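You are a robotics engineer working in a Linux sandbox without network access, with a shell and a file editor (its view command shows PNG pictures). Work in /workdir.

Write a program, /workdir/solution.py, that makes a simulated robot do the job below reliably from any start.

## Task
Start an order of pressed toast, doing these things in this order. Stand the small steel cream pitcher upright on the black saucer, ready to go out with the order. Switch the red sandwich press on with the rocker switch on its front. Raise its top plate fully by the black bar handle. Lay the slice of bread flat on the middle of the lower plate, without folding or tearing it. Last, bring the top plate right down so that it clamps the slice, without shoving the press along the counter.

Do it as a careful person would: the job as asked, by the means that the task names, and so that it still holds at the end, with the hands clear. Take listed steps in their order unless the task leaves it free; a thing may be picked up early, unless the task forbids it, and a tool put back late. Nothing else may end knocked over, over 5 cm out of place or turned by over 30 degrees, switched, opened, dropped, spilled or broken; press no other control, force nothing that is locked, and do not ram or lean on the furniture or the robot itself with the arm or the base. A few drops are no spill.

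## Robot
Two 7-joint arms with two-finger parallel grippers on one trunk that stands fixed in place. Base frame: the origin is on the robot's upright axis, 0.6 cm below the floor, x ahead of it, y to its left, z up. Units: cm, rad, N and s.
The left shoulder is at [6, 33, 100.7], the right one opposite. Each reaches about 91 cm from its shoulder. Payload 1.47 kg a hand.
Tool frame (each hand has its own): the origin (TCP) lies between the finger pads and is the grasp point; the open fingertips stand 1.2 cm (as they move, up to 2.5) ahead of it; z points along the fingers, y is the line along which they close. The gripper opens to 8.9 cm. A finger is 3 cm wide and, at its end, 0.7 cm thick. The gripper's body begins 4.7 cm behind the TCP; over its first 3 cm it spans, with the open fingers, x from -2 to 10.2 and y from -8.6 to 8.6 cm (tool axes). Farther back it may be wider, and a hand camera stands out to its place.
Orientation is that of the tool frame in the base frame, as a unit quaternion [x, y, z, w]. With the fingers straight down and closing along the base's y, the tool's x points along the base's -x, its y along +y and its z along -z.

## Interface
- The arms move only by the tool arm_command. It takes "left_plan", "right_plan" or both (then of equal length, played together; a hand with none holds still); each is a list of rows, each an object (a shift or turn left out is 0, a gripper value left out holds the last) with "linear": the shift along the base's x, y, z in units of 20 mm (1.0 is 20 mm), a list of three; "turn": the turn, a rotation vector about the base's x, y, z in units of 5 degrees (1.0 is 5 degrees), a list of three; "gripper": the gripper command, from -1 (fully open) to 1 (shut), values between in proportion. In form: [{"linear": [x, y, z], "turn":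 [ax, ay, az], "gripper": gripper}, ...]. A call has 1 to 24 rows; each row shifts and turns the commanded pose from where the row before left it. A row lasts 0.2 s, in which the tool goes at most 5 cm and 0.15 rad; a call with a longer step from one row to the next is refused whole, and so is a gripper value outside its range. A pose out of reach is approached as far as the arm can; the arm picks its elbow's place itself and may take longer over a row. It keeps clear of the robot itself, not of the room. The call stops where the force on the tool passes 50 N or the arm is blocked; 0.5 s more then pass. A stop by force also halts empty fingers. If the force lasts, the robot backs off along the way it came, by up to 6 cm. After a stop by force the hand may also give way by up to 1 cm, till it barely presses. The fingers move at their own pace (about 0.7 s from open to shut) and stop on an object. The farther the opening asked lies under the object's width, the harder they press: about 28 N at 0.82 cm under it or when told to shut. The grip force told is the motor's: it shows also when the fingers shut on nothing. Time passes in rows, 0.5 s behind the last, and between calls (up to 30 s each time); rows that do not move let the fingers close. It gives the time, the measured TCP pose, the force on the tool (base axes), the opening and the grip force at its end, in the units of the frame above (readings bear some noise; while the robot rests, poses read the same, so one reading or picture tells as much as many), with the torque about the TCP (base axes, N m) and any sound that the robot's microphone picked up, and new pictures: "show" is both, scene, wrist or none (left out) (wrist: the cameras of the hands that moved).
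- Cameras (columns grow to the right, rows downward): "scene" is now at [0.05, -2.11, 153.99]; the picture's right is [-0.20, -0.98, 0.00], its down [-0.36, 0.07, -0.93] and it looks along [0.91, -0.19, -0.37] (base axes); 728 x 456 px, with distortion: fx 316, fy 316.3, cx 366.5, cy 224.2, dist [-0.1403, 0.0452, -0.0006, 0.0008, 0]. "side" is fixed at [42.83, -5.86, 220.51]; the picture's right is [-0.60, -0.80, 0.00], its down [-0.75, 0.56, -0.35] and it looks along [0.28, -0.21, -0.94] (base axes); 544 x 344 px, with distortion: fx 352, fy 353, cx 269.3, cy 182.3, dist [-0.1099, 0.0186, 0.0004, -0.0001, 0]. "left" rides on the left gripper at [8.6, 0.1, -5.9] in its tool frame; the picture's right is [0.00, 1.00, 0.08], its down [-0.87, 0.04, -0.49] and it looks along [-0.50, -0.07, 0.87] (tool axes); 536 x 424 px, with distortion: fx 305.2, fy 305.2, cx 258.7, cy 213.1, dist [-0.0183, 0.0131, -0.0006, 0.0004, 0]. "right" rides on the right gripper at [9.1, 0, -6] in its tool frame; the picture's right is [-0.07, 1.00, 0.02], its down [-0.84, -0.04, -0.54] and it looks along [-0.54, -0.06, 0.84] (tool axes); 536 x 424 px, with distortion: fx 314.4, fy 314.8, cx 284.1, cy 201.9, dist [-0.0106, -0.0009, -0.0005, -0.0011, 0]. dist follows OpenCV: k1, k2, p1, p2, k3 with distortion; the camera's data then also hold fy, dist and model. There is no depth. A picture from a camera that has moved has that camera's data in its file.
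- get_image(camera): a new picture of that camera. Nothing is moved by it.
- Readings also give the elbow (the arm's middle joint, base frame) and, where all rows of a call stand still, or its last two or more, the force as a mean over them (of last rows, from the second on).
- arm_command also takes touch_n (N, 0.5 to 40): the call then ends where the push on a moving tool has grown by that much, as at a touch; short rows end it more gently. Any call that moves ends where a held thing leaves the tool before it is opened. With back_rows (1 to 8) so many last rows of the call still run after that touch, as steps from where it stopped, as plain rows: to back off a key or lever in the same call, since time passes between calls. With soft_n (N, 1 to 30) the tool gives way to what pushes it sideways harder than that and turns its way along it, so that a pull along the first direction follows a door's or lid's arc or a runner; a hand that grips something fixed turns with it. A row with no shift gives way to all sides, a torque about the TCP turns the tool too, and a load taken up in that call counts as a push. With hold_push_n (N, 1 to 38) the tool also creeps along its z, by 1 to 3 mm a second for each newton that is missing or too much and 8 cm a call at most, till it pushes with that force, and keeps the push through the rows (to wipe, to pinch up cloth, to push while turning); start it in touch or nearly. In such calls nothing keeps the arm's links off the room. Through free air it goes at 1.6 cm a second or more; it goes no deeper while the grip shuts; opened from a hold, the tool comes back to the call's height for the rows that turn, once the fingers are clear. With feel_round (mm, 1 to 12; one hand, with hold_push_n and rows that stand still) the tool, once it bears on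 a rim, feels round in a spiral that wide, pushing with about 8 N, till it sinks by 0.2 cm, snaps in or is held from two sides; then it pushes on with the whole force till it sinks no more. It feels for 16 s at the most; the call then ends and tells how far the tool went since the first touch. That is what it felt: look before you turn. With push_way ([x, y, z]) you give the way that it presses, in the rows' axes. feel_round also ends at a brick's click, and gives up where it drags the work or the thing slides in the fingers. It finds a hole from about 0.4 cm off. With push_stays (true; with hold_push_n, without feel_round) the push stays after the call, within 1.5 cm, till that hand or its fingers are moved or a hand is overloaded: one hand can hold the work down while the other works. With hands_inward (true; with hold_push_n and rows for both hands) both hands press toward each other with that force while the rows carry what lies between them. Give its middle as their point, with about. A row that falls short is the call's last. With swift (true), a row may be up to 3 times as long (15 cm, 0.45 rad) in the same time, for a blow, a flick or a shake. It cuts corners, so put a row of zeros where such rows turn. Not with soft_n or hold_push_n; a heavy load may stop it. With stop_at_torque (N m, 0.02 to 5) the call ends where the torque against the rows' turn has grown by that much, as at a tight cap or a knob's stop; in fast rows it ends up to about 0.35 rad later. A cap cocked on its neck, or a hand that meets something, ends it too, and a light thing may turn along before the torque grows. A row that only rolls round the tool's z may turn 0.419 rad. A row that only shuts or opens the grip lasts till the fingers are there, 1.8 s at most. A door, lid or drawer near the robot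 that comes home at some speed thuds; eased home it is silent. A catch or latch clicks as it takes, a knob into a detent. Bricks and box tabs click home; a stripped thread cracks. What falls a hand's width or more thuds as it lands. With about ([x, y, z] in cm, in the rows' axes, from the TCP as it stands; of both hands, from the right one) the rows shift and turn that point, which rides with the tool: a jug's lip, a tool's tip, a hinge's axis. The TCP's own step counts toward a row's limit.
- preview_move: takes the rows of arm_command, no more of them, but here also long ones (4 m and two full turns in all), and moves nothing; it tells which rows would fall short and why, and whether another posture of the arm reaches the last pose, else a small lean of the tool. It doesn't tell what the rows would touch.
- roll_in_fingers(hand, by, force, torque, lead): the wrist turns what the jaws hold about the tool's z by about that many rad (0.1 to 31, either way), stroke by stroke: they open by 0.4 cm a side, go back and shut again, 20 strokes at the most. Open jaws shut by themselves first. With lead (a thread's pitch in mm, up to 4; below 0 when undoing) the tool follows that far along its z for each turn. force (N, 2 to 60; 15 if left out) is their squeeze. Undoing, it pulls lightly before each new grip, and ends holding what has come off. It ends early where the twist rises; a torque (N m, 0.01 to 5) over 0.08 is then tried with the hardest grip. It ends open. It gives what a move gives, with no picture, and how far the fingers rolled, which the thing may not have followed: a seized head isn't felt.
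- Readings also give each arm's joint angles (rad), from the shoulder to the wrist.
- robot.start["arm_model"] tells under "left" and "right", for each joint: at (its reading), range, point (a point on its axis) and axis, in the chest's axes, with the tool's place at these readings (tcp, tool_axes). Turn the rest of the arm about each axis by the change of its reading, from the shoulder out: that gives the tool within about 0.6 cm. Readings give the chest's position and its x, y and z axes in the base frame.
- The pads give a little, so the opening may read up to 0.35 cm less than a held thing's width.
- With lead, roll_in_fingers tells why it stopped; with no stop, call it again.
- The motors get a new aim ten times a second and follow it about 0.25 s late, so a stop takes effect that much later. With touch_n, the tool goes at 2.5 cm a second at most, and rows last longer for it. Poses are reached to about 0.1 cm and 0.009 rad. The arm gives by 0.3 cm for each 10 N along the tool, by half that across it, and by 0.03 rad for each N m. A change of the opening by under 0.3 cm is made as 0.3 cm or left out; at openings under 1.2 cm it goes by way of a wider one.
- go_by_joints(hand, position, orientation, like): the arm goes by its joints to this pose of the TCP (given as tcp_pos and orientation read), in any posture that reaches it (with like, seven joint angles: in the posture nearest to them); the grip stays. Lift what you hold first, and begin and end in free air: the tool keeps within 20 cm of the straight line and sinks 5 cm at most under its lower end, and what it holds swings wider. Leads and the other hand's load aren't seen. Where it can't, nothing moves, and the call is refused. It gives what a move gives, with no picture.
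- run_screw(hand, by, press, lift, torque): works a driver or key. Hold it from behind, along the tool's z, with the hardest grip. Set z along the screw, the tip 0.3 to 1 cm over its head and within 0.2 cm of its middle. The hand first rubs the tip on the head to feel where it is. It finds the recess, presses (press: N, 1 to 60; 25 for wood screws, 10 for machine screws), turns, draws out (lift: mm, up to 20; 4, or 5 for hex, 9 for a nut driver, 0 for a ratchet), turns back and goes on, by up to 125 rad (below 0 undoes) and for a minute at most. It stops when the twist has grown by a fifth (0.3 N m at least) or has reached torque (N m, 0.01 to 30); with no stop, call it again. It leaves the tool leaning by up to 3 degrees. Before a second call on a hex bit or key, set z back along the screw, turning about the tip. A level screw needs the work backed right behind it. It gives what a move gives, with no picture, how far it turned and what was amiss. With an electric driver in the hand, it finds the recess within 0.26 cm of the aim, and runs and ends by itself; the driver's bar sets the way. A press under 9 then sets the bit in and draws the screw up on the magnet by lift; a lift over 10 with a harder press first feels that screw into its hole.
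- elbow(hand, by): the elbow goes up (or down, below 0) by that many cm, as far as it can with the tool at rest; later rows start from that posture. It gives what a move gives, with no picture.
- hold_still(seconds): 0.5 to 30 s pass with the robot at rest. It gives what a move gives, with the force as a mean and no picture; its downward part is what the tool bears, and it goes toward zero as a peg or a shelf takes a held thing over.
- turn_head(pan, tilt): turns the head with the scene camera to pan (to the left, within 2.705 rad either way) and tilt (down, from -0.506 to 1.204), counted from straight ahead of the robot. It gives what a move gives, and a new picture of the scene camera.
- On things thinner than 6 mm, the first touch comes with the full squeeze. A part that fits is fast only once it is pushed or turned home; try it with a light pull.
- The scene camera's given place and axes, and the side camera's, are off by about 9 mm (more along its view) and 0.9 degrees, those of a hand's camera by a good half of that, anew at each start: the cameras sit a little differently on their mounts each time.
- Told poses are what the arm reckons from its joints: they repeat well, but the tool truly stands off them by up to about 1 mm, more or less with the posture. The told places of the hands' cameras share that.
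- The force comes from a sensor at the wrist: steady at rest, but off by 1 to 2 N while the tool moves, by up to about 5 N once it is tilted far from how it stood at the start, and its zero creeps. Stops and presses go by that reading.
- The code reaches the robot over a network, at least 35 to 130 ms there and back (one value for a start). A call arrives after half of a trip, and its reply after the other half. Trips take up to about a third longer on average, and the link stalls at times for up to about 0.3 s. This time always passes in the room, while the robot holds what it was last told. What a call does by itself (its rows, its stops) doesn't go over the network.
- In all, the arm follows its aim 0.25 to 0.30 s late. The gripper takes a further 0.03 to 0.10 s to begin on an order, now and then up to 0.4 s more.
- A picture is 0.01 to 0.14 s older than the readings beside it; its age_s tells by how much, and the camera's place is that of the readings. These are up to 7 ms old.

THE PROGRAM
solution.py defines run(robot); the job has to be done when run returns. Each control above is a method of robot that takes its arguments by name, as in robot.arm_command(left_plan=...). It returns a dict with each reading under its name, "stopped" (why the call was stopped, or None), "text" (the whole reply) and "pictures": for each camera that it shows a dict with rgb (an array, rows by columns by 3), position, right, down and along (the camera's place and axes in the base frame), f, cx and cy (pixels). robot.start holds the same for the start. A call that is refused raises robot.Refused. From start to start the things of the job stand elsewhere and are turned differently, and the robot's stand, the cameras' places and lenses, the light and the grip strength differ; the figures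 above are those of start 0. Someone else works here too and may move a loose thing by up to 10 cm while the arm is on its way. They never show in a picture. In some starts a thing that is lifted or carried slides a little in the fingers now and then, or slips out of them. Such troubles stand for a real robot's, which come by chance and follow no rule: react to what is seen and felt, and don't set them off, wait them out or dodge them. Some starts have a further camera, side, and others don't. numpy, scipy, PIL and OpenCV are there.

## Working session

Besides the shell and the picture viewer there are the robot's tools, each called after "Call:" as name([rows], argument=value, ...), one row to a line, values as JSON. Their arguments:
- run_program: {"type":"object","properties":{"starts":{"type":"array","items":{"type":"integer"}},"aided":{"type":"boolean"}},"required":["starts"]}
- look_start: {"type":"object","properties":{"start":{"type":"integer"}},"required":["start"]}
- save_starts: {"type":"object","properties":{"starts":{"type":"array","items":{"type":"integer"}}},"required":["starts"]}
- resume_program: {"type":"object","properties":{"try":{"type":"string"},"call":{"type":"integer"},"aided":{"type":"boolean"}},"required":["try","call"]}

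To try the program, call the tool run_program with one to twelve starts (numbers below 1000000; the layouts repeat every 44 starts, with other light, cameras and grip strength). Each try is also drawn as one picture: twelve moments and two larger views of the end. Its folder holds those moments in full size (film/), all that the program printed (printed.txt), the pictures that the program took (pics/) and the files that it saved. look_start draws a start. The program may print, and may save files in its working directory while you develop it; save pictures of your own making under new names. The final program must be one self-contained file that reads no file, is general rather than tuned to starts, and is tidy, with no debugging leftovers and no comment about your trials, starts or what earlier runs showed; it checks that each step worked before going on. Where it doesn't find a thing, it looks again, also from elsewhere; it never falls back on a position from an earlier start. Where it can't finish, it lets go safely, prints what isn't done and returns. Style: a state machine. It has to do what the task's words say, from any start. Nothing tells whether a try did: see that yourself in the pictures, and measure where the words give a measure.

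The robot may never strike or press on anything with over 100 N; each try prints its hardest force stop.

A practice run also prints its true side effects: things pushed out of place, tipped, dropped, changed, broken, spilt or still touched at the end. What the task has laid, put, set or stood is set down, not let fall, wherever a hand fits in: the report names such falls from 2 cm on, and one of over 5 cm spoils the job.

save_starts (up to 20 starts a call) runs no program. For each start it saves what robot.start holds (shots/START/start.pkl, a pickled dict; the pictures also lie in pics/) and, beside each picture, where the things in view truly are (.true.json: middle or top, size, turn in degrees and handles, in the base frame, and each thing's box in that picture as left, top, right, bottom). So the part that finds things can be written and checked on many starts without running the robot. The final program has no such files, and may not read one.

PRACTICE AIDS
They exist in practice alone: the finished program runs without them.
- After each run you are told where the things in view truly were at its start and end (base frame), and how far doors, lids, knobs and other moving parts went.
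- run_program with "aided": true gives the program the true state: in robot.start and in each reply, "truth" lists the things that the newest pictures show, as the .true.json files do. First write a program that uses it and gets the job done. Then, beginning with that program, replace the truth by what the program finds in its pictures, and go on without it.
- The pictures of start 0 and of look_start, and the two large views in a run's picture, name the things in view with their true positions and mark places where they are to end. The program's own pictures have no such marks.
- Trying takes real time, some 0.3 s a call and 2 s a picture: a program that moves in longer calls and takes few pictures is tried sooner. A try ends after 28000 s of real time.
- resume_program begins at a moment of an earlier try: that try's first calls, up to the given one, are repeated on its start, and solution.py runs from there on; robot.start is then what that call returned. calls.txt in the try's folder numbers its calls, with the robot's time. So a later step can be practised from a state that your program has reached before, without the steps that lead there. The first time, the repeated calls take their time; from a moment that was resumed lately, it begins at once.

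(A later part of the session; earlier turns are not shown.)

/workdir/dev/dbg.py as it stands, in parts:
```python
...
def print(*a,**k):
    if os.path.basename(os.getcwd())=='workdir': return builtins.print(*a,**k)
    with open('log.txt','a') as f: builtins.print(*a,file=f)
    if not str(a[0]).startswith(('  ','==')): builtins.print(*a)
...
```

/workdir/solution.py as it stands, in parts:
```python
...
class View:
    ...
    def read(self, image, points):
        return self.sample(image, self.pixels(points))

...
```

```bash
cd /workdir && python - <<'E'
import ast,re,collections
s=open('solution.py').read()
print('long',[i+1 for i,l in enumerate(s.split('\n')) if len(l)>120])
t=ast.parse(s)
loads=collections.Counter()
for n in ast.walk(t):
    if isinstance(n,ast.Name) and isinstance(n.ctx,ast.Load): loads[n.id]+=1
    if isinstance(n,ast.Attribute) and isinstance(n.ctx,ast.Load): loads[n.attr]+=1
defs=set()
for n in ast.walk(t):
    if isinstance(n,(ast.FunctionDef,ast.ClassDef)): defs.add(n.name)
    if isinstance(n,ast.Name) and isinstance(n.ctx,ast.Store): defs.add(n.id)
    if isinstance(n,ast.Attribute) and isinstance(n.ctx,ast.Store): defs.add(n.attr)
print('unused',[d for d in defs if not loads[d]])
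import builtins
args={a.arg for n in ast.walk(t) if isinstance(n,ast.arguments) for a in n.args+n.kwonlyargs+[x for x in (n.vararg,n.kwarg) if x]}
imps={(a.asname or a.name) for n in ast.walk(t) if isinstance(n,(ast.Import,ast.ImportFrom)) for a in n.names}
print('undefined',{n.id for n in ast.walk(t) if isinstance(n,ast.Name) and n.id not in defs|args|imps and not hasattr(builtins,n.id)})
print([l for l in s.split('\n') if '#' in l])
E
sed -n '/def check_slice/,$p' solution.py
```

```text
long []
unused ['__init__', '_']
undefined {'trouble'}
['# ---------------------------------------------------------------- geometry', '# ---------------------------------------------------------------- arm model', "# Balls that cover the right arm's links (the left arm is its mirror image): the number of", '# joints that carry the ball, its place from the shoulder with all joints at zero, its radius.', '# ---------------------------------------------------------------- the things and the room', '# The press in its own frame: from the counter under the hinge, x to its back, y to its left.', '# ---------------------------------------------------------------- planning and moving', '# ---------------------------------------------------------------- pictures', '# ---------------------------------------------------------------- what the things look like', '# A shape gives, for a view and a place, outlines as (map, least fall, points, ways outward).', '# ---------------------------------------------------------------- the job', '    # ------------------------------------------------------------ looking', '    # ------------------------------------------------------------ states']
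    def check_slice(self):
        """Measures the slice from above; it has to lie spread out in the middle of the lower plate."""
        kitchen = self.kitchen
        if kitchen.bread.score < SLICE_SEEN:
            kitchen.bread = self.seek("slice", self.find_bread, SLICE_SEEN)
        view = self.look_at(kitchen.bread.at, 26)
        if self.over_plate(kitchen.bread.at):
            press = self.find_press_below(view)
            kitchen.press = press if press.score > 0.55 else self.measure_press()
        bread = kitchen.bread = self.find_bread(view, around(kitchen.bread, 11, 0.9))
        if bread.score < SLICE_SEEN:
            self.miss(view, "the slice")
        if not self.over_plate(bread.at):
            return self.lay_slice if self.overhangs(bread) else self.slide_to_edge
        if apart(bread, Place(kitchen.press.world(PLATE))) > 1.6:
            return self.centre_slice
        if bread.half.min() < 4.3:
            self.miss(view, "the slice spread out")
        self.done = 4
        return self.lower_plate

    def overhangs(self, bread):
        """Whether the slice lies square to the counter's edge, and far enough over it to be pinched."""
        counter = self.kitchen.counter
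        return (abs(wrap(bread.yaw - counter.yaw, 90)) < 12
                and bread.half.mean() - counter.local(bread.at)[0] > OVERHANG - 0.5
                and bool(self.body.plan(*self.carry_ways(bread))))

    def slide(self, goals, forward):
        """Slides the slice to one of these (cost, place) with two fingertips on it, that far ahead of its middle."""
        kitchen, body, bread = self.kitchen, self.body, self.kitchen.bread
        solids, ways = kitchen.solids(), []

        def poses_for(start, goal, heading, pitch):
            spin = turn(UP, wrap(start.yaw - goal.yaw, 180))
            axes = tool_frame(heading, pitch)
            offset = forward + (BREAD_THICKNESS - 0.35 + 1.2 * cos(pitch)) * UP - lead(BREAD_PUSHED) * axes[:, 2]
            first, last = (start.at + spin @ offset, spin @ axes), (goal.at + offset, axes)
            return [(first[0] - 12 * first[1][:, 2], first[1]), first, last, (last[0] - 12 * axes[:, 2], axes)]

        for (cost, goal), aside, pitch in itertools.product(goals, range(-180, 180, 30), (90, 75, 60)):
            style = goal, kitchen.counter.yaw + aside, pitch
            ways.append((cost + (90 - pitch) / 20 + abs(sin(aside)), poses_for(bread, *style), style))
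        hand, _, style = body.choose(ways, [(BREAD_PUSHED, solids, ("counter", "press"))] * 4)
        seen = self.find_bread(self.eyes.hand(hand), around(bread, 5, 0.8))
        if seen.score < SLICE_SEEN or apart(seen, bread) > 2.5 or abs(wrap(seen.yaw - bread.yaw, 90)) > 20:
            raise Trouble("the slice is not where it was")
        poses = poses_for(Place(seen.at, bread.yaw + wrap(seen.yaw - bread.yaw, 90)), *style)
        try:
            body.move(hand, [poses[0], (poses[1][0] + 1.5 * UP, poses[1][1])], step=2.5)
            body.glide(hand, poses[1:2], step=0.4, touch_n=5)
            body.move(hand, poses[2:3], step=1, swing=0.1)
        finally:
            body.glide(hand, body.shifted(hand, UP) + body.shifted(hand, poses[3][0] - poses[2][0]), step=2.5)
        kitchen.bread = self.find_bread(self.eyes.hand(hand), around(style[0], 5, 0.8))
        if kitchen.bread.score < SLICE_SEEN or apart(kitchen.bread, style[0]) > 1.5:
            raise Trouble("the slice did not follow the fingers")

    def gap_round(self, crust):
        """How near these points of the slice come to the things on the counter."""
        solids = self.kitchen.solids()
        return min(solids[name](crust).min() for name in ("press", "saucer", "kettle"))

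    def carry_ways(self, bread):
        """Ways to pinch the slice where it overhangs the edge and to lay it on the plate, and their stages.
        Each notes where the slice is to be put back on the counter, should it slip."""
        kitchen, counter = self.kitchen, self.kitchen.counter
        along = counter.local(bread.at)[1]
        half = bread.half[int(abs(wrap(bread.yaw - counter.yaw, 180)) > 45)]
        solids, crust, ways = kitchen.solids(), bread.world(slab(UP, bread.half, 1.5)), []
        room = next(far for far in range(8) if far == 7 or self.gap_round(crust + (far + 2) * counter.axes[:, 0]) < 0)
        styles = itertools.product(range(-45, 46, 15), (20, 28), (90, -90), range(-75, 76, 15), {room, min(room, 3)})
        for aside, pitch, roll, turned, inward in styles:
            heading, laying = counter.yaw + aside, kitchen.press.yaw + turned
            ahead, onward = level(heading), level(laying)
            under, scooped = (0.1 + OVERHANG * sin(pitch)) * UP, 5.6 * sin(pitch) * (UP + 0.2 * ahead)
            tip = counter.world((-0.25 - 1.5 * abs(sin(aside)), along - 2.5 * sin(aside), 0))
            inside = tip + inward * counter.axes[:, 0]
            middle = (bread.at - tip) @ turn(UP, heading) + (0.1, 0, 0)
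            free = middle[0] + half * (1 + 0.3 * abs(sin(2 * aside)))
            far_edge = kitchen.press.world(PLATE) - turn(UP, laying) @ middle + free * onward
            arc = [far_edge + free * (sin(slope) * UP - cos(slope) * onward) for slope in (68, 48, 27, 6)]
            poses = [by_lower_tip(tip - 4 * ahead + 8 * UP, heading, 35, roll, BREAD_FREE),
                     by_lower_tip(tip - 4.5 * ahead - under, heading, pitch, roll, BREAD_FREE),
                     by_lower_tip(tip - under, heading, pitch, roll, BREAD_FREE),
                     by_lower_tip(tip + scooped, heading, pitch, roll, BREAD_FREE),
                     by_lower_tip(tip + scooped, heading, pitch, roll, BREAD_HELD),
                     by_lower_tip(inside + 4 * UP, heading, 36, roll, BREAD_HELD),
                     by_lower_tip(inside + (free + 1.5) * UP + 5.5 * ahead, heading, 56, roll, BREAD_HELD),
                     by_lower_tip(inside + (free + 8) * UP + 8 * counter.axes[:, 0], heading, 56, roll, BREAD_HELD),
                     by_lower_tip(arc[0] + 2.5 * UP, laying, 55, roll, BREAD_HELD),
                     *(by_lower_tip(point, laying, steep, roll, BREAD_HELD) for point, steep in zip(arc, (55, 50, 44))),
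                     *letting_go(arc[-1], laying, roll)]
            cost = (aside / 25) ** 2 + (pitch - 20) / 12 + abs(turned - aside) / 150 - inward / 5
            ways.append((cost, poses, (inside + 1.9 * UP, heading, roll)))
        return ways, ([(BREAD_FREE, solids, ("counter",))] * 4 + [(BREAD_HELD, solids, ("counter", "press"))] * 9
                      + [(BREAD_LOOSE, solids, ("press",))] * 4)

    def slide_to_edge(self):
        """The slice is too limp to be taken across; it is slid partly over the edge, to be taken by its faces."""
        kitchen, counter = self.kitchen, self.kitchen.counter
        bread, goals = kitchen.bread, []
        for along, side in itertools.product((0, -3, 3, -6, 6), (0, 1)):
            spot = counter.world((bread.half[side] - OVERHANG, counter.local(bread.at)[1] + along, 0))
            goal = Place(spot, counter.yaw + 90 * side)
            goal.half, spin = bread.half, wrap(goal.yaw - bread.yaw, 180)
            passed = [Place(bread.at + part * (spot - bread.at), bread.yaw + part * spin)
                      for part in np.linspace(0.2, 1, 9)]
            crusts = np.array([place.world(slab(UP, bread.half, 1.5)) for place in passed])
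            if abs(spin) < 60:
                goals.append((abs(along) / 20 + abs(spin) / 60 + 2 * np.exp(-self.gap_round(crusts)), goal))
        planned = ((cost + plan[0], goal) for cost, goal in sorted(goals, key=lambda g: g[0])
                   for plan in self.body.plan(*self.carry_ways(goal))[:1])
        self.slide(list(itertools.islice(planned, 3)), 1.0 * counter.axes[:, 0])
        return self.lay_slice

    def lay_slice(self):
        """Scoops the overhang up till it lies flat on the lower finger and pinches it, pushes the slice back
        from the edge, lifts it till it hangs, lands its far edge on the plate and lowers the rest."""
        kitchen, body = self.kitchen, self.body
        hand, poses, on_counter = body.choose(*self.carry_ways(kitchen.bread))
        seen = self.find_bread(self.eyes.hand(hand), around(kitchen.bread, 4, 0.8))
        if seen.score < SLICE_SEEN or apart(seen, kitchen.bread) > 1.5:
            raise Trouble("the slice is not where it was")
        self.scoop(hand, poses[:4])
        self.pinch(hand, poses[4])
        for _ in range(3):
            if self.lift_slice(hand, poses[5:9]):
                self.put_slice_down(hand, poses[9:])
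                kitchen.bread.at = kitchen.press.world(PLATE)
                return self.check_slice
            if not self.pinch(hand, body.aim[hand]):
                break
        self.put_slice_down(hand, letting_go(*on_counter))
        body.give_up("the slice does not stay between the fingers")

    def scoop(self, hand, poses):
        body, (above, before, under, scooped) = self.body, poses
        try:
            body.move(hand, [before], step=1.5)
            body.glide(hand, [under], step=0.5, touch_n=4)
            body.move(hand, [(under[0] + 2 * UP, under[1]), scooped], step=0.6)
        except Trouble:
            body.glide(hand, [before, above], step=1)
            raise

    def pinch(self, hand, pose):
        """Shuts on the slice in that pose, a little tighter each time, and tells whether it is held."""
        body = self.body
        for opening in BREAD_HELD - np.array([0, 0.04, 0.1, 0.2]):
            body.glide(hand, [pose], opening=BREAD_LOOSE)
            body.grip(hand, opening)
            body.grip(hand, opening)
            if body.squeeze(hand) > 1.05:
                return True
        return False

    def lift_slice(self, hand, poses):
        """Carries the slice through these poses, and tells whether the grip lasted. Where it did not,
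        the hand goes back down, so that the counter bears the slice while it is pinched anew."""
        body = self.body
        for k, step in enumerate((1, 1, 2, 2)):
            stopped = body.glide(hand, [poses[k]], step=step, swing=0.07 * step)
            if stopped or body.squeeze(hand) < 0.3:
                print("lay_slice:", stopped or "the slice is not felt between the fingers")
                self.ease_down(hand, poses[:k][::-1])
                return False
        return True

    def ease_down(self, hand, poses):
        for pose in poses:
            if self.body.glide(hand, [pose], step=0.8):
                self.body.glide(hand, [pose], step=0.8, touch_n=5)

    def put_slice_down(self, hand, poses):
        body, (*down, opened, steep, out, away) = self.body, poses
        self.ease_down(hand, down)
        body.glide(hand, [opened], opening=BREAD_LOOSE)
        body.glide(hand, [steep, out], step=0.6, swing=0.07)
        body.glide(hand, [away], step=2)

    def centre_slice(self):
        self.slide([(0, Place(self.kitchen.press.world(PLATE), self.kitchen.bread.yaw))], np.zeros(3))
        return self.check_slice

    def lower_plate(self):
        self.swing_plate(RESTING)
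        return self.check_lowered

    def check_lowered(self):
        self.see_plate()
        if self.kitchen.raised:
            self.kitchen.press = self.measure_press()
            return self.lower_plate
        self.done = 5
        return None


def run(robot):
    Job(robot).run()
```

Call:
run_program(starts=[34,35,36,37,38,39,40,41,42,43])

```text
start 34: the program ran to its end; ended at 277 s after 149 calls; force stops 0; side effects: none; picture: runs/080_start34/film.png
truly, at the start (base frame, cm): cream pitcher middle [76.8, 10.3, 96.9], turned 87.0 degrees; saucer middle [61.6, 30.8, 93.5], turned -171.0 degrees; sandwich press switch middle [58.2, -28.8, 95.2], turned to -7.0 degrees (shut -7.0, open 7.0); sandwich press plate middle [67.3, -15.8, 101.7], turned to -0.0 degrees (shut 0.0, open 100.0); slice of bread middle [64.2, 10.6, 93.0]; batter cup middle [59.4, 53.5, 97.9], turned 177.0 degrees; sugar pourer middle [31.6, -65.9, 143.3], turned -174.0 degrees; sugar pourer middle [40.5, -66.2, 143.3], turned -155.0 degrees; sugar pourer middle [23.0, -65.9, 143.3], turned 144.0 degrees; bowl middle [56.7, -44.9, 94.8], turned -171.0 degrees; grape bin lid middle [34.9, -73.9, 118.9], turned to -0.0 degrees (shut 0.0, open 85.0); berry bin lid middle [23.6, -73.8, 118.9], turned to -0.0 degrees (shut 0.0, open 85.0); soup kettle heat dial middle [75.4, 23.3, 97.6], turned to 210.0 degrees (shut 210.0, open 0.0); sugar pourer middle [13.9, -65.8, 143.3], turned 174.0 degrees; grape jelly portion middle [36.6, -73.8, 112.3], turned 176.0 degrees; sugar pourer lid middle [31.5, -65.8, 150.2], turned to -0.0 degrees (shut 0.0, open 100.0)
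truly, at the end (base frame, cm): cream pitcher middle [61.5, 32.2, 97.8], turned 87.0 degrees; saucer middle [61.6, 30.8, 93.5], turned -171.0 degrees; sandwich press switch middle [58.2, -28.8, 95.1], turned to 7.0 degrees (shut -7.0, open 7.0); sandwich press plate middle [67.4, -15.8, 102.1], turned to 1.8 degrees (shut 0.0, open 100.0); slice of bread middle [67.8, -15.7, 98.8]; bran flakes box middle [93.3, 29.5, 157.5], turned -91.0 degrees; rice puffs box middle [93.1, 19.0, 157.5], turned -91.0 degrees; bran flakes box middle [93.4, 40.0, 157.5], turned -91.0 degrees
truly, parts that move: sandwich press switch turns from -7 (shut) to 7 (open) degrees: -7 at the start, -7 to 7 on the way, 7 at the end; sandwich press plate turns from 0 (shut) to 100 (open) degrees: -0 at the start, -0 to 100 on the way, 1.8 at the end; grape bin lid turns from 0 (shut) to 85 (open) degrees: -0 at the start, -0 to -0 on the way, -0 at the end; berry bin lid turns from 0 (shut) to 85 (open) degrees: -0 at the start, -0 to -0 on the way, -0 at the end; soup kettle heat dial turns from 210 (shut) to 0 (open) degrees: 210 at the start, 210 to 210 on the way, 210 at the end; sugar pourer lid turns from 0 (shut) to 100 (open) degrees: -0 at the start, -0 to -0 on the way, -0 at the end; sugar pourer lid turns from 0 (shut) to 100 (open) degrees: -0 at the start, -0 to -0 on the way, -0 at the end; sugar pourer lid turns from 0 (shut) to 100 (open) degrees: -0 at the start, -0 to -0 on the way, -0 at the end
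Done: the pitcher is on the saucer, and the press is on and shut on the slice.

start 35: the program ran to its end; ended at 262 s after 148 calls; force stops 0; side effects: none; picture: runs/080_start35/film.png
truly, at the start (base frame, cm): cream pitcher middle [74.2, 2.6, 96.1], turned 91.0 degrees; saucer middle [53.8, 20.0, 92.7], turned -75.0 degrees; sandwich press switch middle [57.9, -36.7, 94.4], turned to -7.0 degrees (shut -7.0, open 7.0); sandwich press plate middle [66.8, -23.6, 100.9], turned to -0.0 degrees (shut 0.0, open 100.0); slice of bread middle [52.8, 0.5, 92.3]; batter cup middle [57.0, 46.6, 97.2], turned -140.0 degrees; sugar pourer middle [31.4, -71.3, 142.3], turned -173.0 degrees; sugar pourer middle [40.3, -71.5, 142.3], turned -154.0 degrees; sugar pourer middle [22.8, -71.5, 142.3], turned 145.0 degrees
truly, at the end (base frame, cm): cream pitcher middle [54.2, 21.6, 97.0], turned 88.0 degrees; saucer middle [53.8, 20.0, 92.7], turned -75.0 degrees; sandwich press plate middle [66.8, -23.6, 101.3], turned to 1.6 degrees (shut 0.0, open 100.0); slice of bread middle [66.3, -23.7, 98.1]; bran flakes box middle [91.5, 25.1, 156.5], turned -90.0 degrees; bran flakes box middle [91.5, 35.6, 156.5], turned -90.0 degrees; rice puffs box middle [91.5, 14.6, 156.5], turned -90.0 degrees
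truly, parts that move: sandwich press switch turns from -7 (shut) to 7 (open) degrees: -7 at the start, -7 to 7 on the way, 7 at the end; sandwich press plate turns from 0 (shut) to 100 (open) degrees: -0 at the start, -0 to 100 on the way, 1.6 at the end; oat ring knob turns from 0 (shut) to 300 (open) degrees: 0 at the start, 0 to 0 on the way, 0 at the end; soup drawer slides from 0 (shut) to 340 (open) mm: 0 at the start, 0 to 0 on the way, 0 at the end; soup kettle heat dial turns from 210 (shut) to 0 (open) degrees: 210 at the start, 210 to 210 on the way, 210 at the end; corn flake knob turns from 0 (shut) to 300 (open) degrees: 0 at the start, 0 to 0 on the way, 0 at the end; cereal drawer slides from 0 (shut) to 340 (open) mm: 0 at the start, 0 to 0 on the way, 0 at the end; grape bin lid turns from 0 (shut) to 85 (open) degrees: 12.2 at the start, 12.2 to 12.2 on the way, 12.2 at the end
Done: the pitcher is on the saucer, and the press is on and shut on the slice.

start 36: the program ran to its end; ended at 278 s after 144 calls; force stops 0; side effects: none; picture: runs/080_start36/film.png
truly, at the start (base frame, cm): cream pitcher middle [62.1, -48.0, 96.8], turned 62.0 degrees; saucer middle [60.3, -18.3, 93.4], turned -146.0 degrees; sandwich press switch middle [22.5, -68.3, 95.1], turned to -7.0 degrees (shut -7.0, open 7.0); sandwich press plate middle [37.2, -62.6, 101.6], turned to -0.0 degrees (shut 0.0, open 100.0); slice of bread middle [51.4, -37.2, 93.0]; sandwich press middle [39.4, -63.5, 95.7], turned -113.0 degrees
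truly, at the end (base frame, cm): cream pitcher middle [61.3, -16.8, 97.7], turned 62.0 degrees; saucer middle [60.3, -18.3, 93.4], turned -146.0 degrees; sandwich press plate middle [37.3, -62.6, 102.1], turned to 1.7 degrees (shut 0.0, open 100.0); slice of bread middle [37.1, -62.5, 98.8]; oatmeal box middle [62.0, -74.0, 157.1], turned -132.0 degrees; oatmeal box middle [69.1, -66.3, 157.1], turned -132.0 degrees
truly, parts that move: sandwich press switch turns from -7 (shut) to 7 (open) degrees: -7 at the start, -7 to 7 on the way, 7 at the end; sandwich press plate turns from 0 (shut) to 100 (open) degrees: -0 at the start, -0 to 100 on the way, 1.7 at the end; oat ring knob turns from 0 (shut) to 300 (open) degrees: 0 at the start, 0 to 0 on the way, 0 at the end; soup kettle heat dial turns from 210 (shut) to 0 (open) degrees: 210 at the start, 210 to 210 on the way, 210 at the end; soup drawer slides from 0 (shut) to 340 (open) mm: 45.2 at the start, 45.2 to 45.2 on the way, 45.2 at the end; sugar pourer lid turns from 0 (shut) to 100 (open) degrees: -0 at the start, -0 to -0 on the way, -0 at the end; corn flake knob turns from 0 (shut) to 300 (open) degrees: 0 at the start, 0 to 0 on the way, 0 at the end; cereal drawer slides from 0 (shut) to 340 (open) mm: 55.1 at the start, 55.1 to 55.1 on the way, 55.1 at the end
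Done: the pitcher is on the saucer, and the press is on and shut on the slice.

start 37: the program ran to its end; ended at 382 s after 209 calls; force stops 0; side effects: none; picture: runs/080_start37/film.png
truly, at the start (base frame, cm): cream pitcher middle [72.6, 12.8, 96.5], turned 86.0 degrees; saucer middle [52.2, 30.7, 93.1], turned 61.0 degrees; sandwich press switch middle [54.4, -20.3, 94.8], turned to -7.0 degrees (shut -7.0, open 7.0); sandwich press plate middle [67.7, -11.7, 101.3], turned to -0.0 degrees (shut 0.0, open 100.0); slice of bread middle [51.1, 14.4, 92.7]; sugar pourer middle [38.0, -67.2, 142.5], turned -166.0 degrees; sugar pourer middle [29.5, -68.3, 142.5], turned 151.0 degrees; sugar pourer middle [46.8, -66.4, 142.5], turned -148.0 degrees; batter cup middle [58.4, 52.4, 97.6], turned -116.0 degrees; sugar pourer middle [20.4, -69.3, 142.5], turned -179.0 degrees; grape bin lid middle [42.3, -74.9, 120.1], turned to 11.8 degrees (shut 0.0, open 85.0); berry bin lid middle [31.1, -76.0, 118.6], turned to -0.0 degrees (shut 0.0, open 85.0)
truly, at the end (base frame, cm): cream pitcher middle [52.3, 32.2, 97.4], turned 89.0 degrees; saucer middle [52.2, 30.7, 93.1], turned 61.0 degrees; sandwich press switch middle [55.3, -20.2, 94.8], turned to 7.0 degrees (shut -7.0, open 7.0); sandwich press plate middle [68.2, -11.0, 101.8], turned to 1.9 degrees (shut 0.0, open 100.0); slice of bread middle [68.5, -11.2, 98.5]
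truly, parts that move: sandwich press switch turns from -7 (shut) to 7 (open) degrees: -7 at the start, -7 to 7 on the way, 7 at the end; sandwich press plate turns from 0 (shut) to 100 (open) degrees: -0 at the start, -0 to 100 on the way, 1.9 at the end; grape bin lid turns from 0 (shut) to 85 (open) degrees: 11.8 at the start, 11.8 to 11.8 on the way, 11.8 at the end; berry bin lid turns from 0 (shut) to 85 (open) degrees: -0 at the start, -0 to -0 on the way, -0 at the end; oat ring knob turns from 0 (shut) to 300 (open) degrees: 0 at the start, 0 to 0 on the way, 0 at the end; soup drawer slides from 0 (shut) to 340 (open) mm: 0 at the start, 0 to 0 on the way, 0 at the end; soup kettle heat dial turns from 210 (shut) to 0 (open) degrees: 210 at the start, 210 to 210 on the way, 210 at the end; corn flake knob turns from 0 (shut) to 300 (open) degrees: 0 at the start, 0 to 0 on the way, 0 at the end
Done: the pitcher is on the saucer, and the press is on and shut on the slice.

start 38: the program ran to its end; ended at 379 s after 227 calls; force stops 0; side effects: none; picture: runs/080_start38/film.png
truly, at the start (base frame, cm): cream pitcher middle [83.4, 3.0, 96.6], turned 83.0 degrees; saucer middle [60.3, 18.7, 93.2], turned -15.0 degrees; sandwich press switch middle [62.8, -32.3, 95.0], turned to -7.0 degrees (shut -7.0, open 7.0); sandwich press plate middle [74.7, -21.9, 101.5], turned to -0.0 degrees (shut 0.0, open 100.0); slice of bread middle [64.1, 1.0, 92.7]; batter cup middle [64.4, 42.6, 97.6], turned -79.0 degrees; sugar pourer middle [35.9, -70.2, 142.4], turned 149.0 degrees; sugar pourer middle [26.8, -70.8, 142.4], turned 178.0 degrees; sugar pourer middle [44.4, -69.5, 142.4], turned -169.0 degrees; sugar pourer middle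 [18.4, -71.3, 142.4], turned -180.0 degrees
truly, at the end (base frame, cm): cream pitcher middle [60.6, 20.0, 97.5], turned 82.0 degrees; saucer middle [60.3, 18.7, 93.2], turned -15.0 degrees; sandwich press switch middle [61.4, -30.8, 94.8], turned to 7.0 degrees (shut -7.0, open 7.0); sandwich press plate middle [72.4, -19.3, 101.8], turned to 1.8 degrees (shut 0.0, open 100.0); slice of bread middle [72.4, -19.6, 98.6]
truly, parts that move: sandwich press switch turns from -7 (shut) to 7 (open) degrees: -7 at the start, -7 to 7 on the way, 7 at the end; sandwich press plate turns from 0 (shut) to 100 (open) degrees: -0 at the start, -0 to 100 on the way, 1.8 at the end; oat ring knob turns from 0 (shut) to 300 (open) degrees: 0 at the start, 0 to 0 on the way, 0 at the end; soup kettle heat dial turns from 210 (shut) to 0 (open) degrees: 210 at the start, 210 to 210 on the way, 210 at the end; soup drawer slides from 0 (shut) to 340 (open) mm: 0 at the start, 0 to 0 on the way, 0 at the end; waffle drawer slides from 0 (shut) to 340 (open) mm: 0 at the start, 0 to 0 on the way, 0 at the end; corn flake knob turns from 0 (shut) to 300 (open) degrees: 0 at the start, 0 to 0 on the way, 0 at the end; cereal drawer slides from 0 (shut) to 340 (open) mm: 0 at the start, 0 to 0 on the way, 0 at the end
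Done: the pitcher is on the saucer, and the press is on and shut on the slice.

start 39: the program ran to its end; ended at 281 s after 149 calls; force stops 0; side effects: none; picture: runs/080_start39/film.png
truly, at the start (base frame, cm): cream pitcher middle [60.0, -42.4, 96.9], turned 49.0 degrees; saucer middle [60.3, -18.7, 93.4], turned -86.0 degrees; sandwich press plate middle [36.1, -56.3, 101.7], turned to -0.0 degrees (shut 0.0, open 100.0); slice of bread middle [48.5, -33.6, 93.0]
truly, at the end (base frame, cm): cream pitcher middle [66.4, -12.9, 97.8], turned 49.0 degrees; saucer middle [65.3, -13.9, 93.4], turned -88.0 degrees; sandwich press plate middle [36.1, -56.3, 102.1], turned to 1.8 degrees (shut 0.0, open 100.0); slice of bread middle [35.9, -56.2, 98.8]
truly, parts that move: sandwich press plate turns from 0 (shut) to 100 (open) degrees: -0 at the start, -0 to 100 on the way, 1.8 at the end; oat ring knob turns from 0 (shut) to 300 (open) degrees: 0 at the start, 0 to 0 on the way, 0 at the end; sandwich press switch turns from -7 (shut) to 7 (open) degrees: -7 at the start, -7 to 7 on the way, 7 at the end; soup drawer slides from 0 (shut) to 340 (open) mm: 0 at the start, 0 to 0 on the way, 0 at the end; soup kettle heat dial turns from 210 (shut) to 0 (open) degrees: 210 at the start, 210 to 210 on the way, 210 at the end; corn flake knob turns from 0 (shut) to 300 (open) degrees: 0 at the start, 0 to 0 on the way, 0 at the end; cereal drawer slides from 0 (shut) to 340 (open) mm: 0 at the start, 0 to 0 on the way, 0 at the end; grape bin lid turns from 0 (shut) to 85 (open) degrees: -0 at the start, -0 to -0 on the way, -0 at the end
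Done: the pitcher is on the saucer, and the press is on and shut on the slice.

start 40: the program ran to its end; ended at 315 s after 183 calls; force stops 0; side effects: none; picture: runs/080_start40/film.png
truly, at the start (base frame, cm): cream pitcher middle [79.9, 11.8, 95.8], turned 94.0 degrees; saucer middle [64.8, 23.7, 92.4], turned -99.0 degrees; sandwich press switch middle [59.4, -25.1, 94.1], turned to -7.0 degrees (shut -7.0, open 7.0); sandwich press plate middle [72.4, -16.1, 100.6], turned to -0.0 degrees (shut 0.0, open 100.0); slice of bread middle [67.9, 9.7, 91.9]; sugar pourer middle [33.1, -68.7, 142.0], turned 148.0 degrees; sugar pourer middle [41.7, -68.1, 142.0], turned -169.0 degrees; sugar pourer middle [24.0, -69.3, 142.0], turned 178.0 degrees; sugar pourer middle [50.6, -67.8, 142.0], turned -151.0 degrees; berry jam portion middle [34.3, -75.1, 111.2], turned 179.0 degrees; berry bin lid middle [34.4, -76.8, 119.7], turned to 14.3 degrees (shut 0.0, open 85.0); sugar pourer middle [15.6, -69.7, 142.0], turned 180.0 degrees
truly, at the end (base frame, cm): cream pitcher middle [64.9, 25.7, 96.7], turned 99.0 degrees; saucer middle [64.8, 23.7, 92.4], turned -99.0 degrees; sandwich press switch middle [60.0, -24.8, 94.0], turned to 7.0 degrees (shut -7.0, open 7.0); sandwich press plate middle [72.7, -15.3, 101.1], turned to 1.9 degrees (shut 0.0, open 100.0); slice of bread middle [73.4, -15.2, 97.8]
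truly, parts that move: sandwich press switch turns from -7 (shut) to 7 (open) degrees: -7 at the start, -7 to 7 on the way, 7 at the end; sandwich press plate turns from 0 (shut) to 100 (open) degrees: -0 at the start, -0 to 100 on the way, 1.9 at the end; berry bin lid turns from 0 (shut) to 85 (open) degrees: 14.3 at the start, 14.3 to 14.3 on the way, 14.3 at the end; oat ring knob turns from 0 (shut) to 300 (open) degrees: 0 at the start, 0 to 0 on the way, 0 at the end; soup drawer slides from 0 (shut) to 340 (open) mm: 0 at the start, 0 to 0 on the way, 0 at the end; soup kettle heat dial turns from 210 (shut) to 0 (open) degrees: 210 at the start, 210 to 210 on the way, 210 at the end; corn flake knob turns from 0 (shut) to 300 (open) degrees: 0 at the start, 0 to 0 on the way, 0 at the end; cereal drawer slides from 0 (shut) to 340 (open) mm: 0 at the start, 0 to 0 on the way, 0 at the end
lay_slice: stopped in row 8 (right hand): the held thing left the tool; the commanded pose is now the measured one
Done: the pitcher is on the saucer, and the press is on and shut on the slice.

start 41: the program ran to its end; ended at 284 s after 149 calls; force stops 0; side effects: none; picture: runs/080_start41/film.png
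truly, at the start (base frame, cm): cream pitcher middle [64.8, 21.6, 95.7], turned 100.0 degrees; saucer middle [53.5, 38.8, 92.3], turned -91.0 degrees; sandwich press switch middle [45.5, -15.9, 94.0], turned to -7.0 degrees (shut -7.0, open 7.0); sandwich press plate middle [55.8, -3.9, 100.5], turned to -0.0 degrees (shut 0.0, open 100.0); slice of bread middle [47.1, 22.5, 91.9]; sugar pourer middle [35.9, -57.8, 141.7], turned -154.0 degrees; sugar pourer middle [26.9, -57.7, 141.7], turned -172.0 degrees; grape bin lid middle [30.4, -65.6, 117.8], turned to -0.0 degrees (shut 0.0, open 85.0); sugar pourer middle [18.4, -57.8, 141.7], turned 145.0 degrees; sugar pourer lid middle [35.8, -57.7, 148.1], turned to -0.0 degrees (shut 0.0, open 100.0); sugar pourer lid middle [26.9, -57.6, 148.1], turned to -0.0 degrees (shut 0.0, open 100.0); bowl middle [52.2, -31.5, 93.6], turned 148.0 degrees; sugar pourer lid middle [18.4, -57.8, 148.1], turned to -0.0 degrees (shut 0.0, open 100.0); sugar pourer middle [9.3, -57.9, 141.7], turned 175.0 degrees; grape jelly portion middle [30.4, -69.7, 111.2], turned -177.0 degrees; oat ring knob middle [73.0, -35.6, 117.8], turned to 0.0 degrees (shut 0.0, open 300.0)
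truly, at the end (base frame, cm): cream pitcher middle [53.3, 40.1, 96.6], turned 100.0 degrees; saucer middle [53.5, 38.8, 92.3], turned -91.0 degrees; sandwich press plate middle [55.9, -3.9, 101.0], turned to 1.8 degrees (shut 0.0, open 100.0); slice of bread middle [56.5, -3.9, 97.7]; oat ring knob middle [73.0, -35.6, 117.8], turned to 0.0 degrees (shut 0.0, open 300.0); corn flake knob middle [73.2, -55.6, 117.8], turned to 0.0 degrees (shut 0.0, open 300.0); sugar pourer middle [35.9, -57.8, 141.7], turned -154.0 degrees; sugar pourer lid middle [35.8, -57.7, 148.1], turned to -0.0 degrees (shut 0.0, open 100.0); sugar pourer middle [26.9, -57.7, 141.7], turned -172.0 degrees; bowl middle [52.2, -31.5, 93.6], turned 148.0 degrees; sugar pourer lid middle [26.9, -57.6, 148.1], turned to -0.0 degrees (shut 0.0, open 100.0); grape bin lid middle [30.4, -65.6, 117.8], turned to -0.0 degrees (shut 0.0, open 85.0)
truly, parts that move: sandwich press switch turns from -7 (shut) to 7 (open) degrees: -7 at the start, -7 to 7 on the way, 7 at the end; sandwich press plate turns from 0 (shut) to 100 (open) degrees: -0 at the start, -0 to 100 on the way, 1.8 at the end; grape bin lid turns from 0 (shut) to 85 (open) degrees: -0 at the start, -0 to -0 on the way, -0 at the end; sugar pourer lid turns from 0 (shut) to 100 (open) degrees: -0 at the start, -0 to -0 on the way, -0 at the end; sugar pourer lid turns from 0 (shut) to 100 (open) degrees: -0 at the start, -0 to -0 on the way, -0 at the end; sugar pourer lid turns from 0 (shut) to 100 (open) degrees: -0 at the start, -0 to -0 on the way, -0 at the end; oat ring knob turns from 0 (shut) to 300 (open) degrees: 0 at the start, 0 to 0 on the way, 0 at the end; corn flake knob turns from 0 (shut) to 300 (open) degrees: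 0 at the start, 0 to 0 on the way, 0 at the end
Done: the pitcher is on the saucer, and the press is on and shut on the slice.

start 42: the program ran to its end; ended at 311 s after 164 calls; force stops 0; side effects: none; picture: runs/080_start42/film.png
truly, at the start (base frame, cm): cream pitcher middle [68.6, 5.7, 95.9], turned 78.0 degrees; saucer middle [51.4, 25.1, 92.5], turned 113.0 degrees; sandwich press plate middle [58.5, -19.2, 100.7], turned to -0.0 degrees (shut 0.0, open 100.0); slice of bread middle [46.8, 6.6, 92.1]; bowl middle [49.3, -50.4, 93.8], turned 145.0 degrees; batter cup middle [57.7, 42.4, 96.9], turned -164.0 degrees; sandwich press middle [60.8, -18.7, 94.8], turned -77.0 degrees; oat ring knob middle [66.6, -59.4, 117.9], turned to 0.0 degrees (shut 0.0, open 300.0)
truly, at the end (base frame, cm): cream pitcher middle [52.0, 26.7, 96.8], turned 76.0 degrees; saucer middle [51.4, 25.1, 92.5], turned 113.0 degrees; sandwich press plate middle [58.6, -19.2, 101.1], turned to 1.7 degrees (shut 0.0, open 100.0); slice of bread middle [58.5, -19.4, 97.9]; oatmeal box middle [84.2, -17.7, 156.8], turned -95.0 degrees; oatmeal box middle [83.4, -28.1, 156.8], turned -95.0 degrees; rice puffs box middle [85.1, -7.2, 156.8], turned -95.0 degrees; bran flakes box middle [86.8, 13.7, 156.8], turned -95.0 degrees
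truly, parts that move: sandwich press plate turns from 0 (shut) to 100 (open) degrees: -0 at the start, -0 to 100 on the way, 1.7 at the end; oat ring knob turns from 0 (shut) to 300 (open) degrees: 0 at the start, 0 to 0 on the way, 0 at the end; soup kettle heat dial turns from 210 (shut) to 0 (open) degrees: 210 at the start, 210 to 210 on the way, 210 at the end; sandwich press switch turns from -7 (shut) to 7 (open) degrees: -7 at the start, -7 to 7 on the way, 7 at the end; soup drawer slides from 0 (shut) to 340 (open) mm: 0 at the start, 0 to 0 on the way, 0 at the end; waffle drawer slides from 0 (shut) to 340 (open) mm: 0 at the start, 0 to 0 on the way, 0 at the end; cereal drawer slides from 0 (shut) to 340 (open) mm: 0 at the start, 0 to 0 on the way, 0 at the end; corn flake knob turns from 0 (shut) to 300 (open) degrees: 0 at the start, 0 to 0 on the way, 0 at the end
move_pitcher: stopped in row 4 (right hand): the held thing left the tool; the commanded pose is now the measured one
slide_to_edge: the slice did not follow the fingers
Done: the pitcher is on the saucer, and the press is on and shut on the slice.

start 43: the program ran to its end; ended at 307 s after 173 calls; force stops 0; side effects: none; picture: runs/080_start43/film.png
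truly, at the start (base frame, cm): cream pitcher middle [63.1, -50.7, 95.0], turned 43.0 degrees; saucer middle [71.3, -28.4, 91.6], turned -109.0 degrees; sandwich press switch middle [24.6, -60.9, 93.3], turned to -7.0 degrees (shut -7.0, open 7.0); sandwich press plate middle [40.4, -61.4, 99.8], turned to -0.0 degrees (shut 0.0, open 100.0); slice of bread middle [53.3, -40.9, 91.2]
truly, at the end (base frame, cm): cream pitcher middle [72.8, -27.6, 95.9], turned 39.0 degrees; saucer middle [71.3, -28.4, 91.6], turned -109.0 degrees; sandwich press switch middle [24.6, -60.9, 93.3], turned to 7.0 degrees (shut -7.0, open 7.0); sandwich press plate middle [40.5, -61.4, 100.3], turned to 1.9 degrees (shut 0.0, open 100.0); slice of bread middle [40.6, -62.1, 97.0]; oatmeal box middle [62.6, -76.5, 155.5], turned -135.0 degrees
truly, parts that move: sandwich press switch turns from -7 (shut) to 7 (open) degrees: -7 at the start, -7 to 7 on the way, 7 at the end; sandwich press plate turns from 0 (shut) to 100 (open) degrees: -0 at the start, -0 to 100 on the way, 1.9 at the end; oat ring knob turns from 0 (shut) to 300 (open) degrees: 0 at the start, 0 to 0 on the way, 0 at the end; soup kettle heat dial turns from 210 (shut) to 0 (open) degrees: 210 at the start, 210 to 210 on the way, 210 at the end; soup drawer slides from 0 (shut) to 340 (open) mm: 48.1 at the start, 48.1 to 48.1 on the way, 48.1 at the end; corn flake knob turns from 0 (shut) to 300 (open) degrees: 0 at the start, 0 to 0 on the way, 0 at the end; cereal drawer slides from 0 (shut) to 340 (open) mm: 32.3 at the start, 32.3 to 32.3 on the way, 32.3 at the end; grape bin lid turns from 0 (shut) to 85 (open) degrees: -0 at the start, -0 to -0 on the way, -0 at the end
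move_pitcher: stopped in row 5 (right hand): the held thing left the tool; the commanded pose is now the measured one
lay_slice: stopped in row 6 (right hand): the held thing left the tool; the commanded pose is now the measured one
Done: the pitcher is on the saucer, and the press is on and shut on the slice.
```

```bash
cd /workdir && python - <<'E'
from PIL import Image, ImageDraw
import glob
rows=[]
for n in (39,42,43):
    fs=sorted(f for f in glob.glob(f'runs/080_start{n}/pics/*.png') if 'scene' not in f and 'side' not in f and '/000_' not in f)[1:7]
    rows.append((n,fs))
im=Image.new('RGB',(268*6,212*3))
for r,(n,fs) in enumerate(rows):
    for c,f in enumerate(fs):
        t=Image.open(f).convert('RGB').resize((268,212)); ImageDraw.Draw(t).text((4,4),f"{n} {f.split('/')[-1]}",fill='cyan'); im.paste(t,(268*c,212*r))
im.save('pics/m.png')
im=Image.new('RGB',(322*5,254*2))
for i,n in enumerate(range(34,44)):
    fs=sorted(f for f in glob.glob(f'runs/080_start{n}/pics/*.png') if 'scene' not in f and 'side' not in f)
    t=Image.open(fs[-1]).convert('RGB').resize((322,254)); ImageDraw.Draw(t).text((4,4),f"{n} {fs[-1].split('/')[-1]}",fill='cyan'); im.paste(t,(322*(i%5),254*(i//5)))
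im.save('pics/m2.png')
E
```

```text
(no output)
```

View /workdir/pics/m.png

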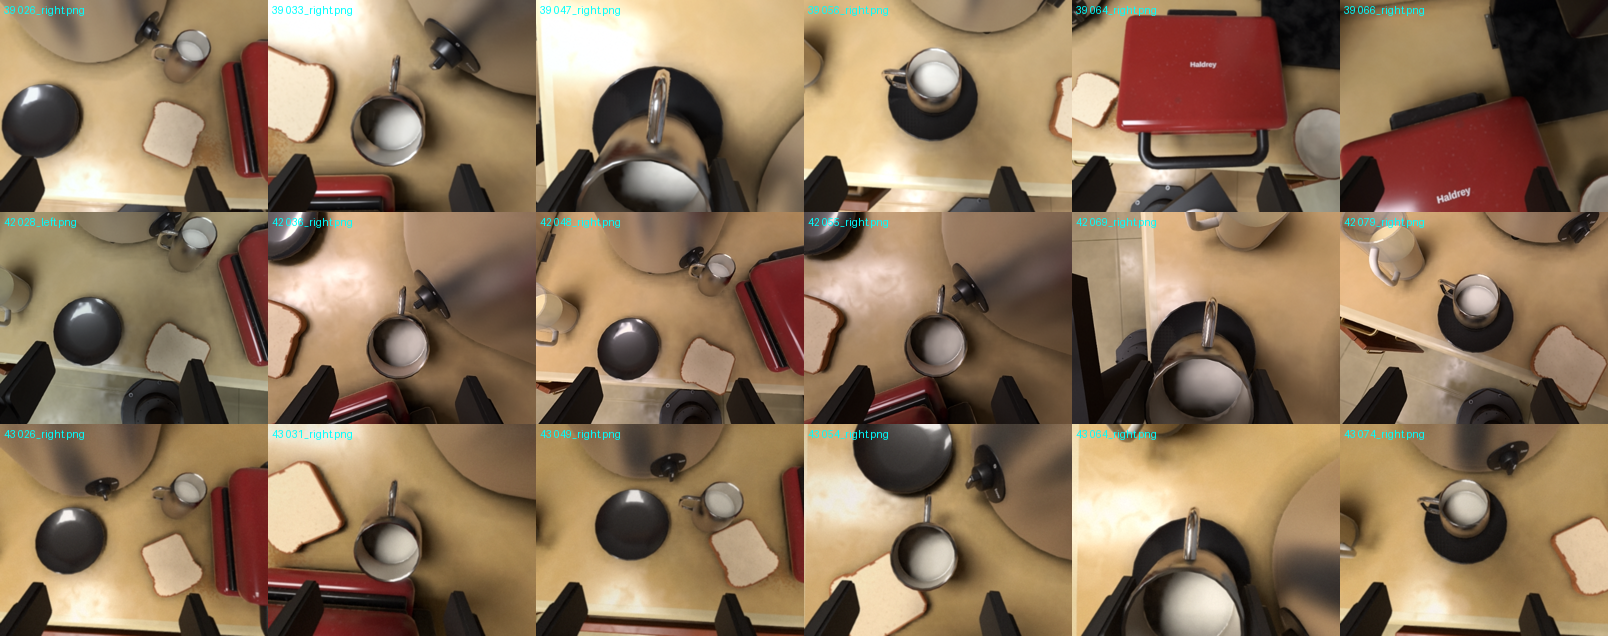

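View /workdir/pics/m2.png

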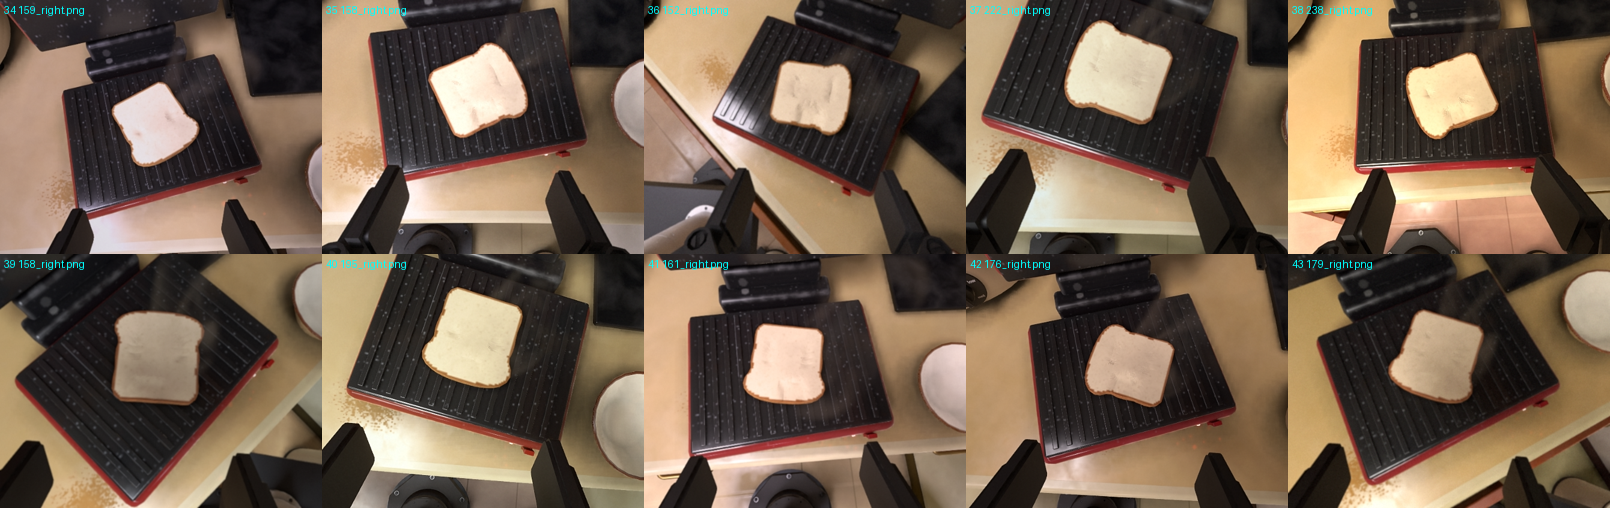

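View /workdir/runs/080_start38/film.png

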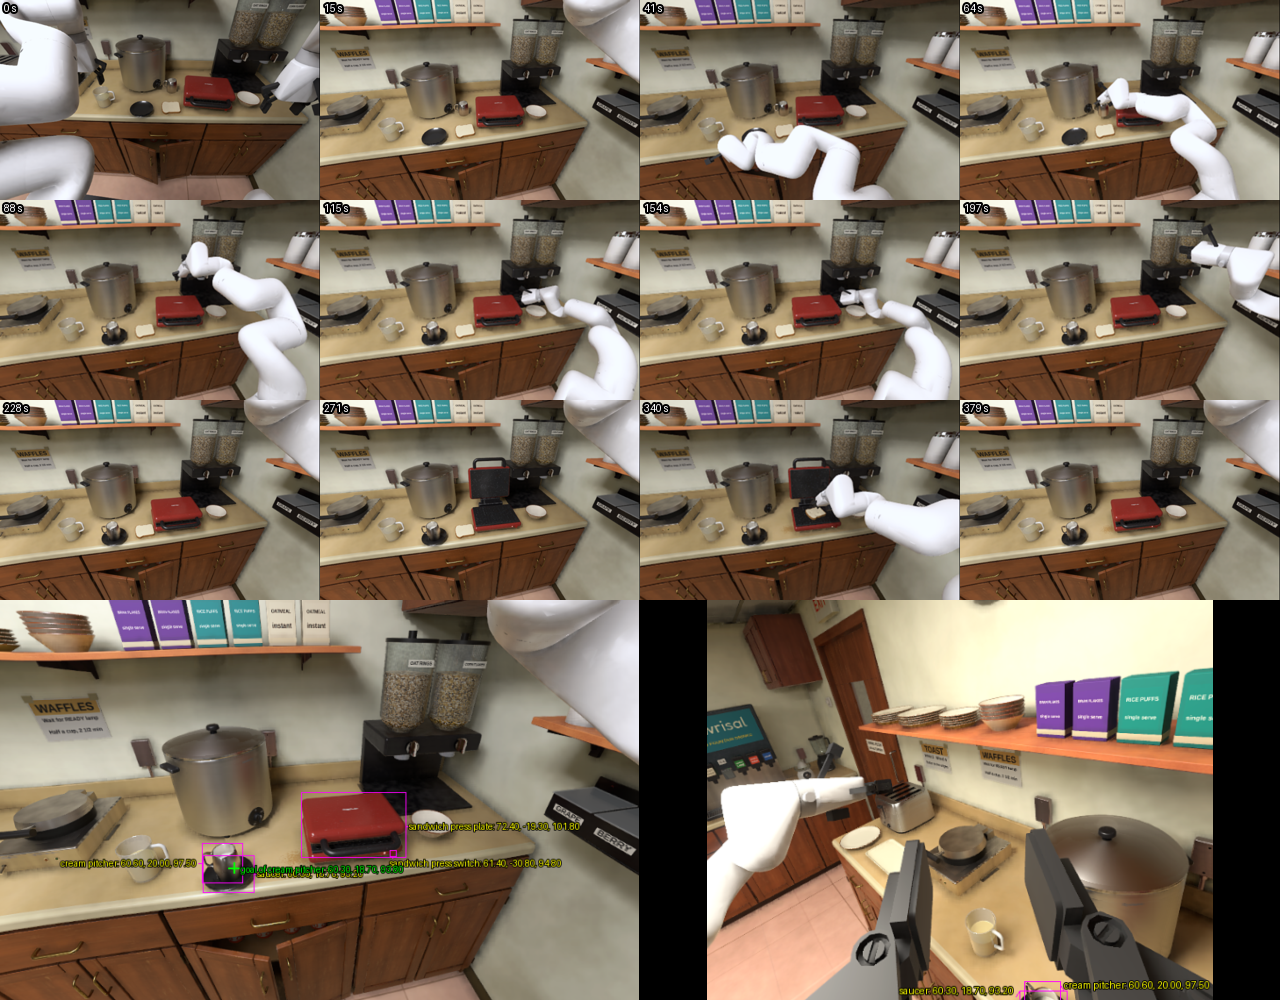

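```bash
cd /workdir && head -27 runs/080_start39/calls.txt | tr '\n' ';'; python - <<'E'
from PIL import Image, ImageDraw
import glob
fs=sorted(glob.glob('runs/080_start39/film/*.png'))[:5]
fs=sorted(glob.glob('runs/080_start39/pics/*scene.png'))[1:2]+fs
im=Image.new('RGB',(540*3,338*2))
for i,f in enumerate(fs):
    t=Image.open(f).convert('RGB').resize((540,338)); ImageDraw.Draw(t).text((60,4),f.split('/')[-1],fill='cyan'); im.paste(t,(540*(i%3),338*(i//3)))
im.save('pics/m.png')
E
```

```text
1 0.1 s get_image;2 7.5 s go_by_joints;3 10.1 s go_by_joints;4 11.7 s go_by_joints;5 13.3 s go_by_joints;6 14.5 s turn_head;7 19.9 s go_by_joints;8 20.0 s get_image;9 23.9 s arm_command;10 25.8 s go_by_joints;11 27.2 s arm_command;12 29.4 s arm_command;13 31.7 s arm_command;14 35.5 s arm_command;15 36.4 s arm_command;16 37.8 s arm_command;17 40.2 s go_by_joints;18 41.6 s arm_command;19 41.7 s get_image;20 44.2 s arm_command;21 46.1 s go_by_joints;22 48.2 s go_by_joints;23 50.1 s arm_command;24 50.3 s get_image;25 54.4 s arm_command;26 55.6 s arm_command;27 57.0 s arm_command;
```

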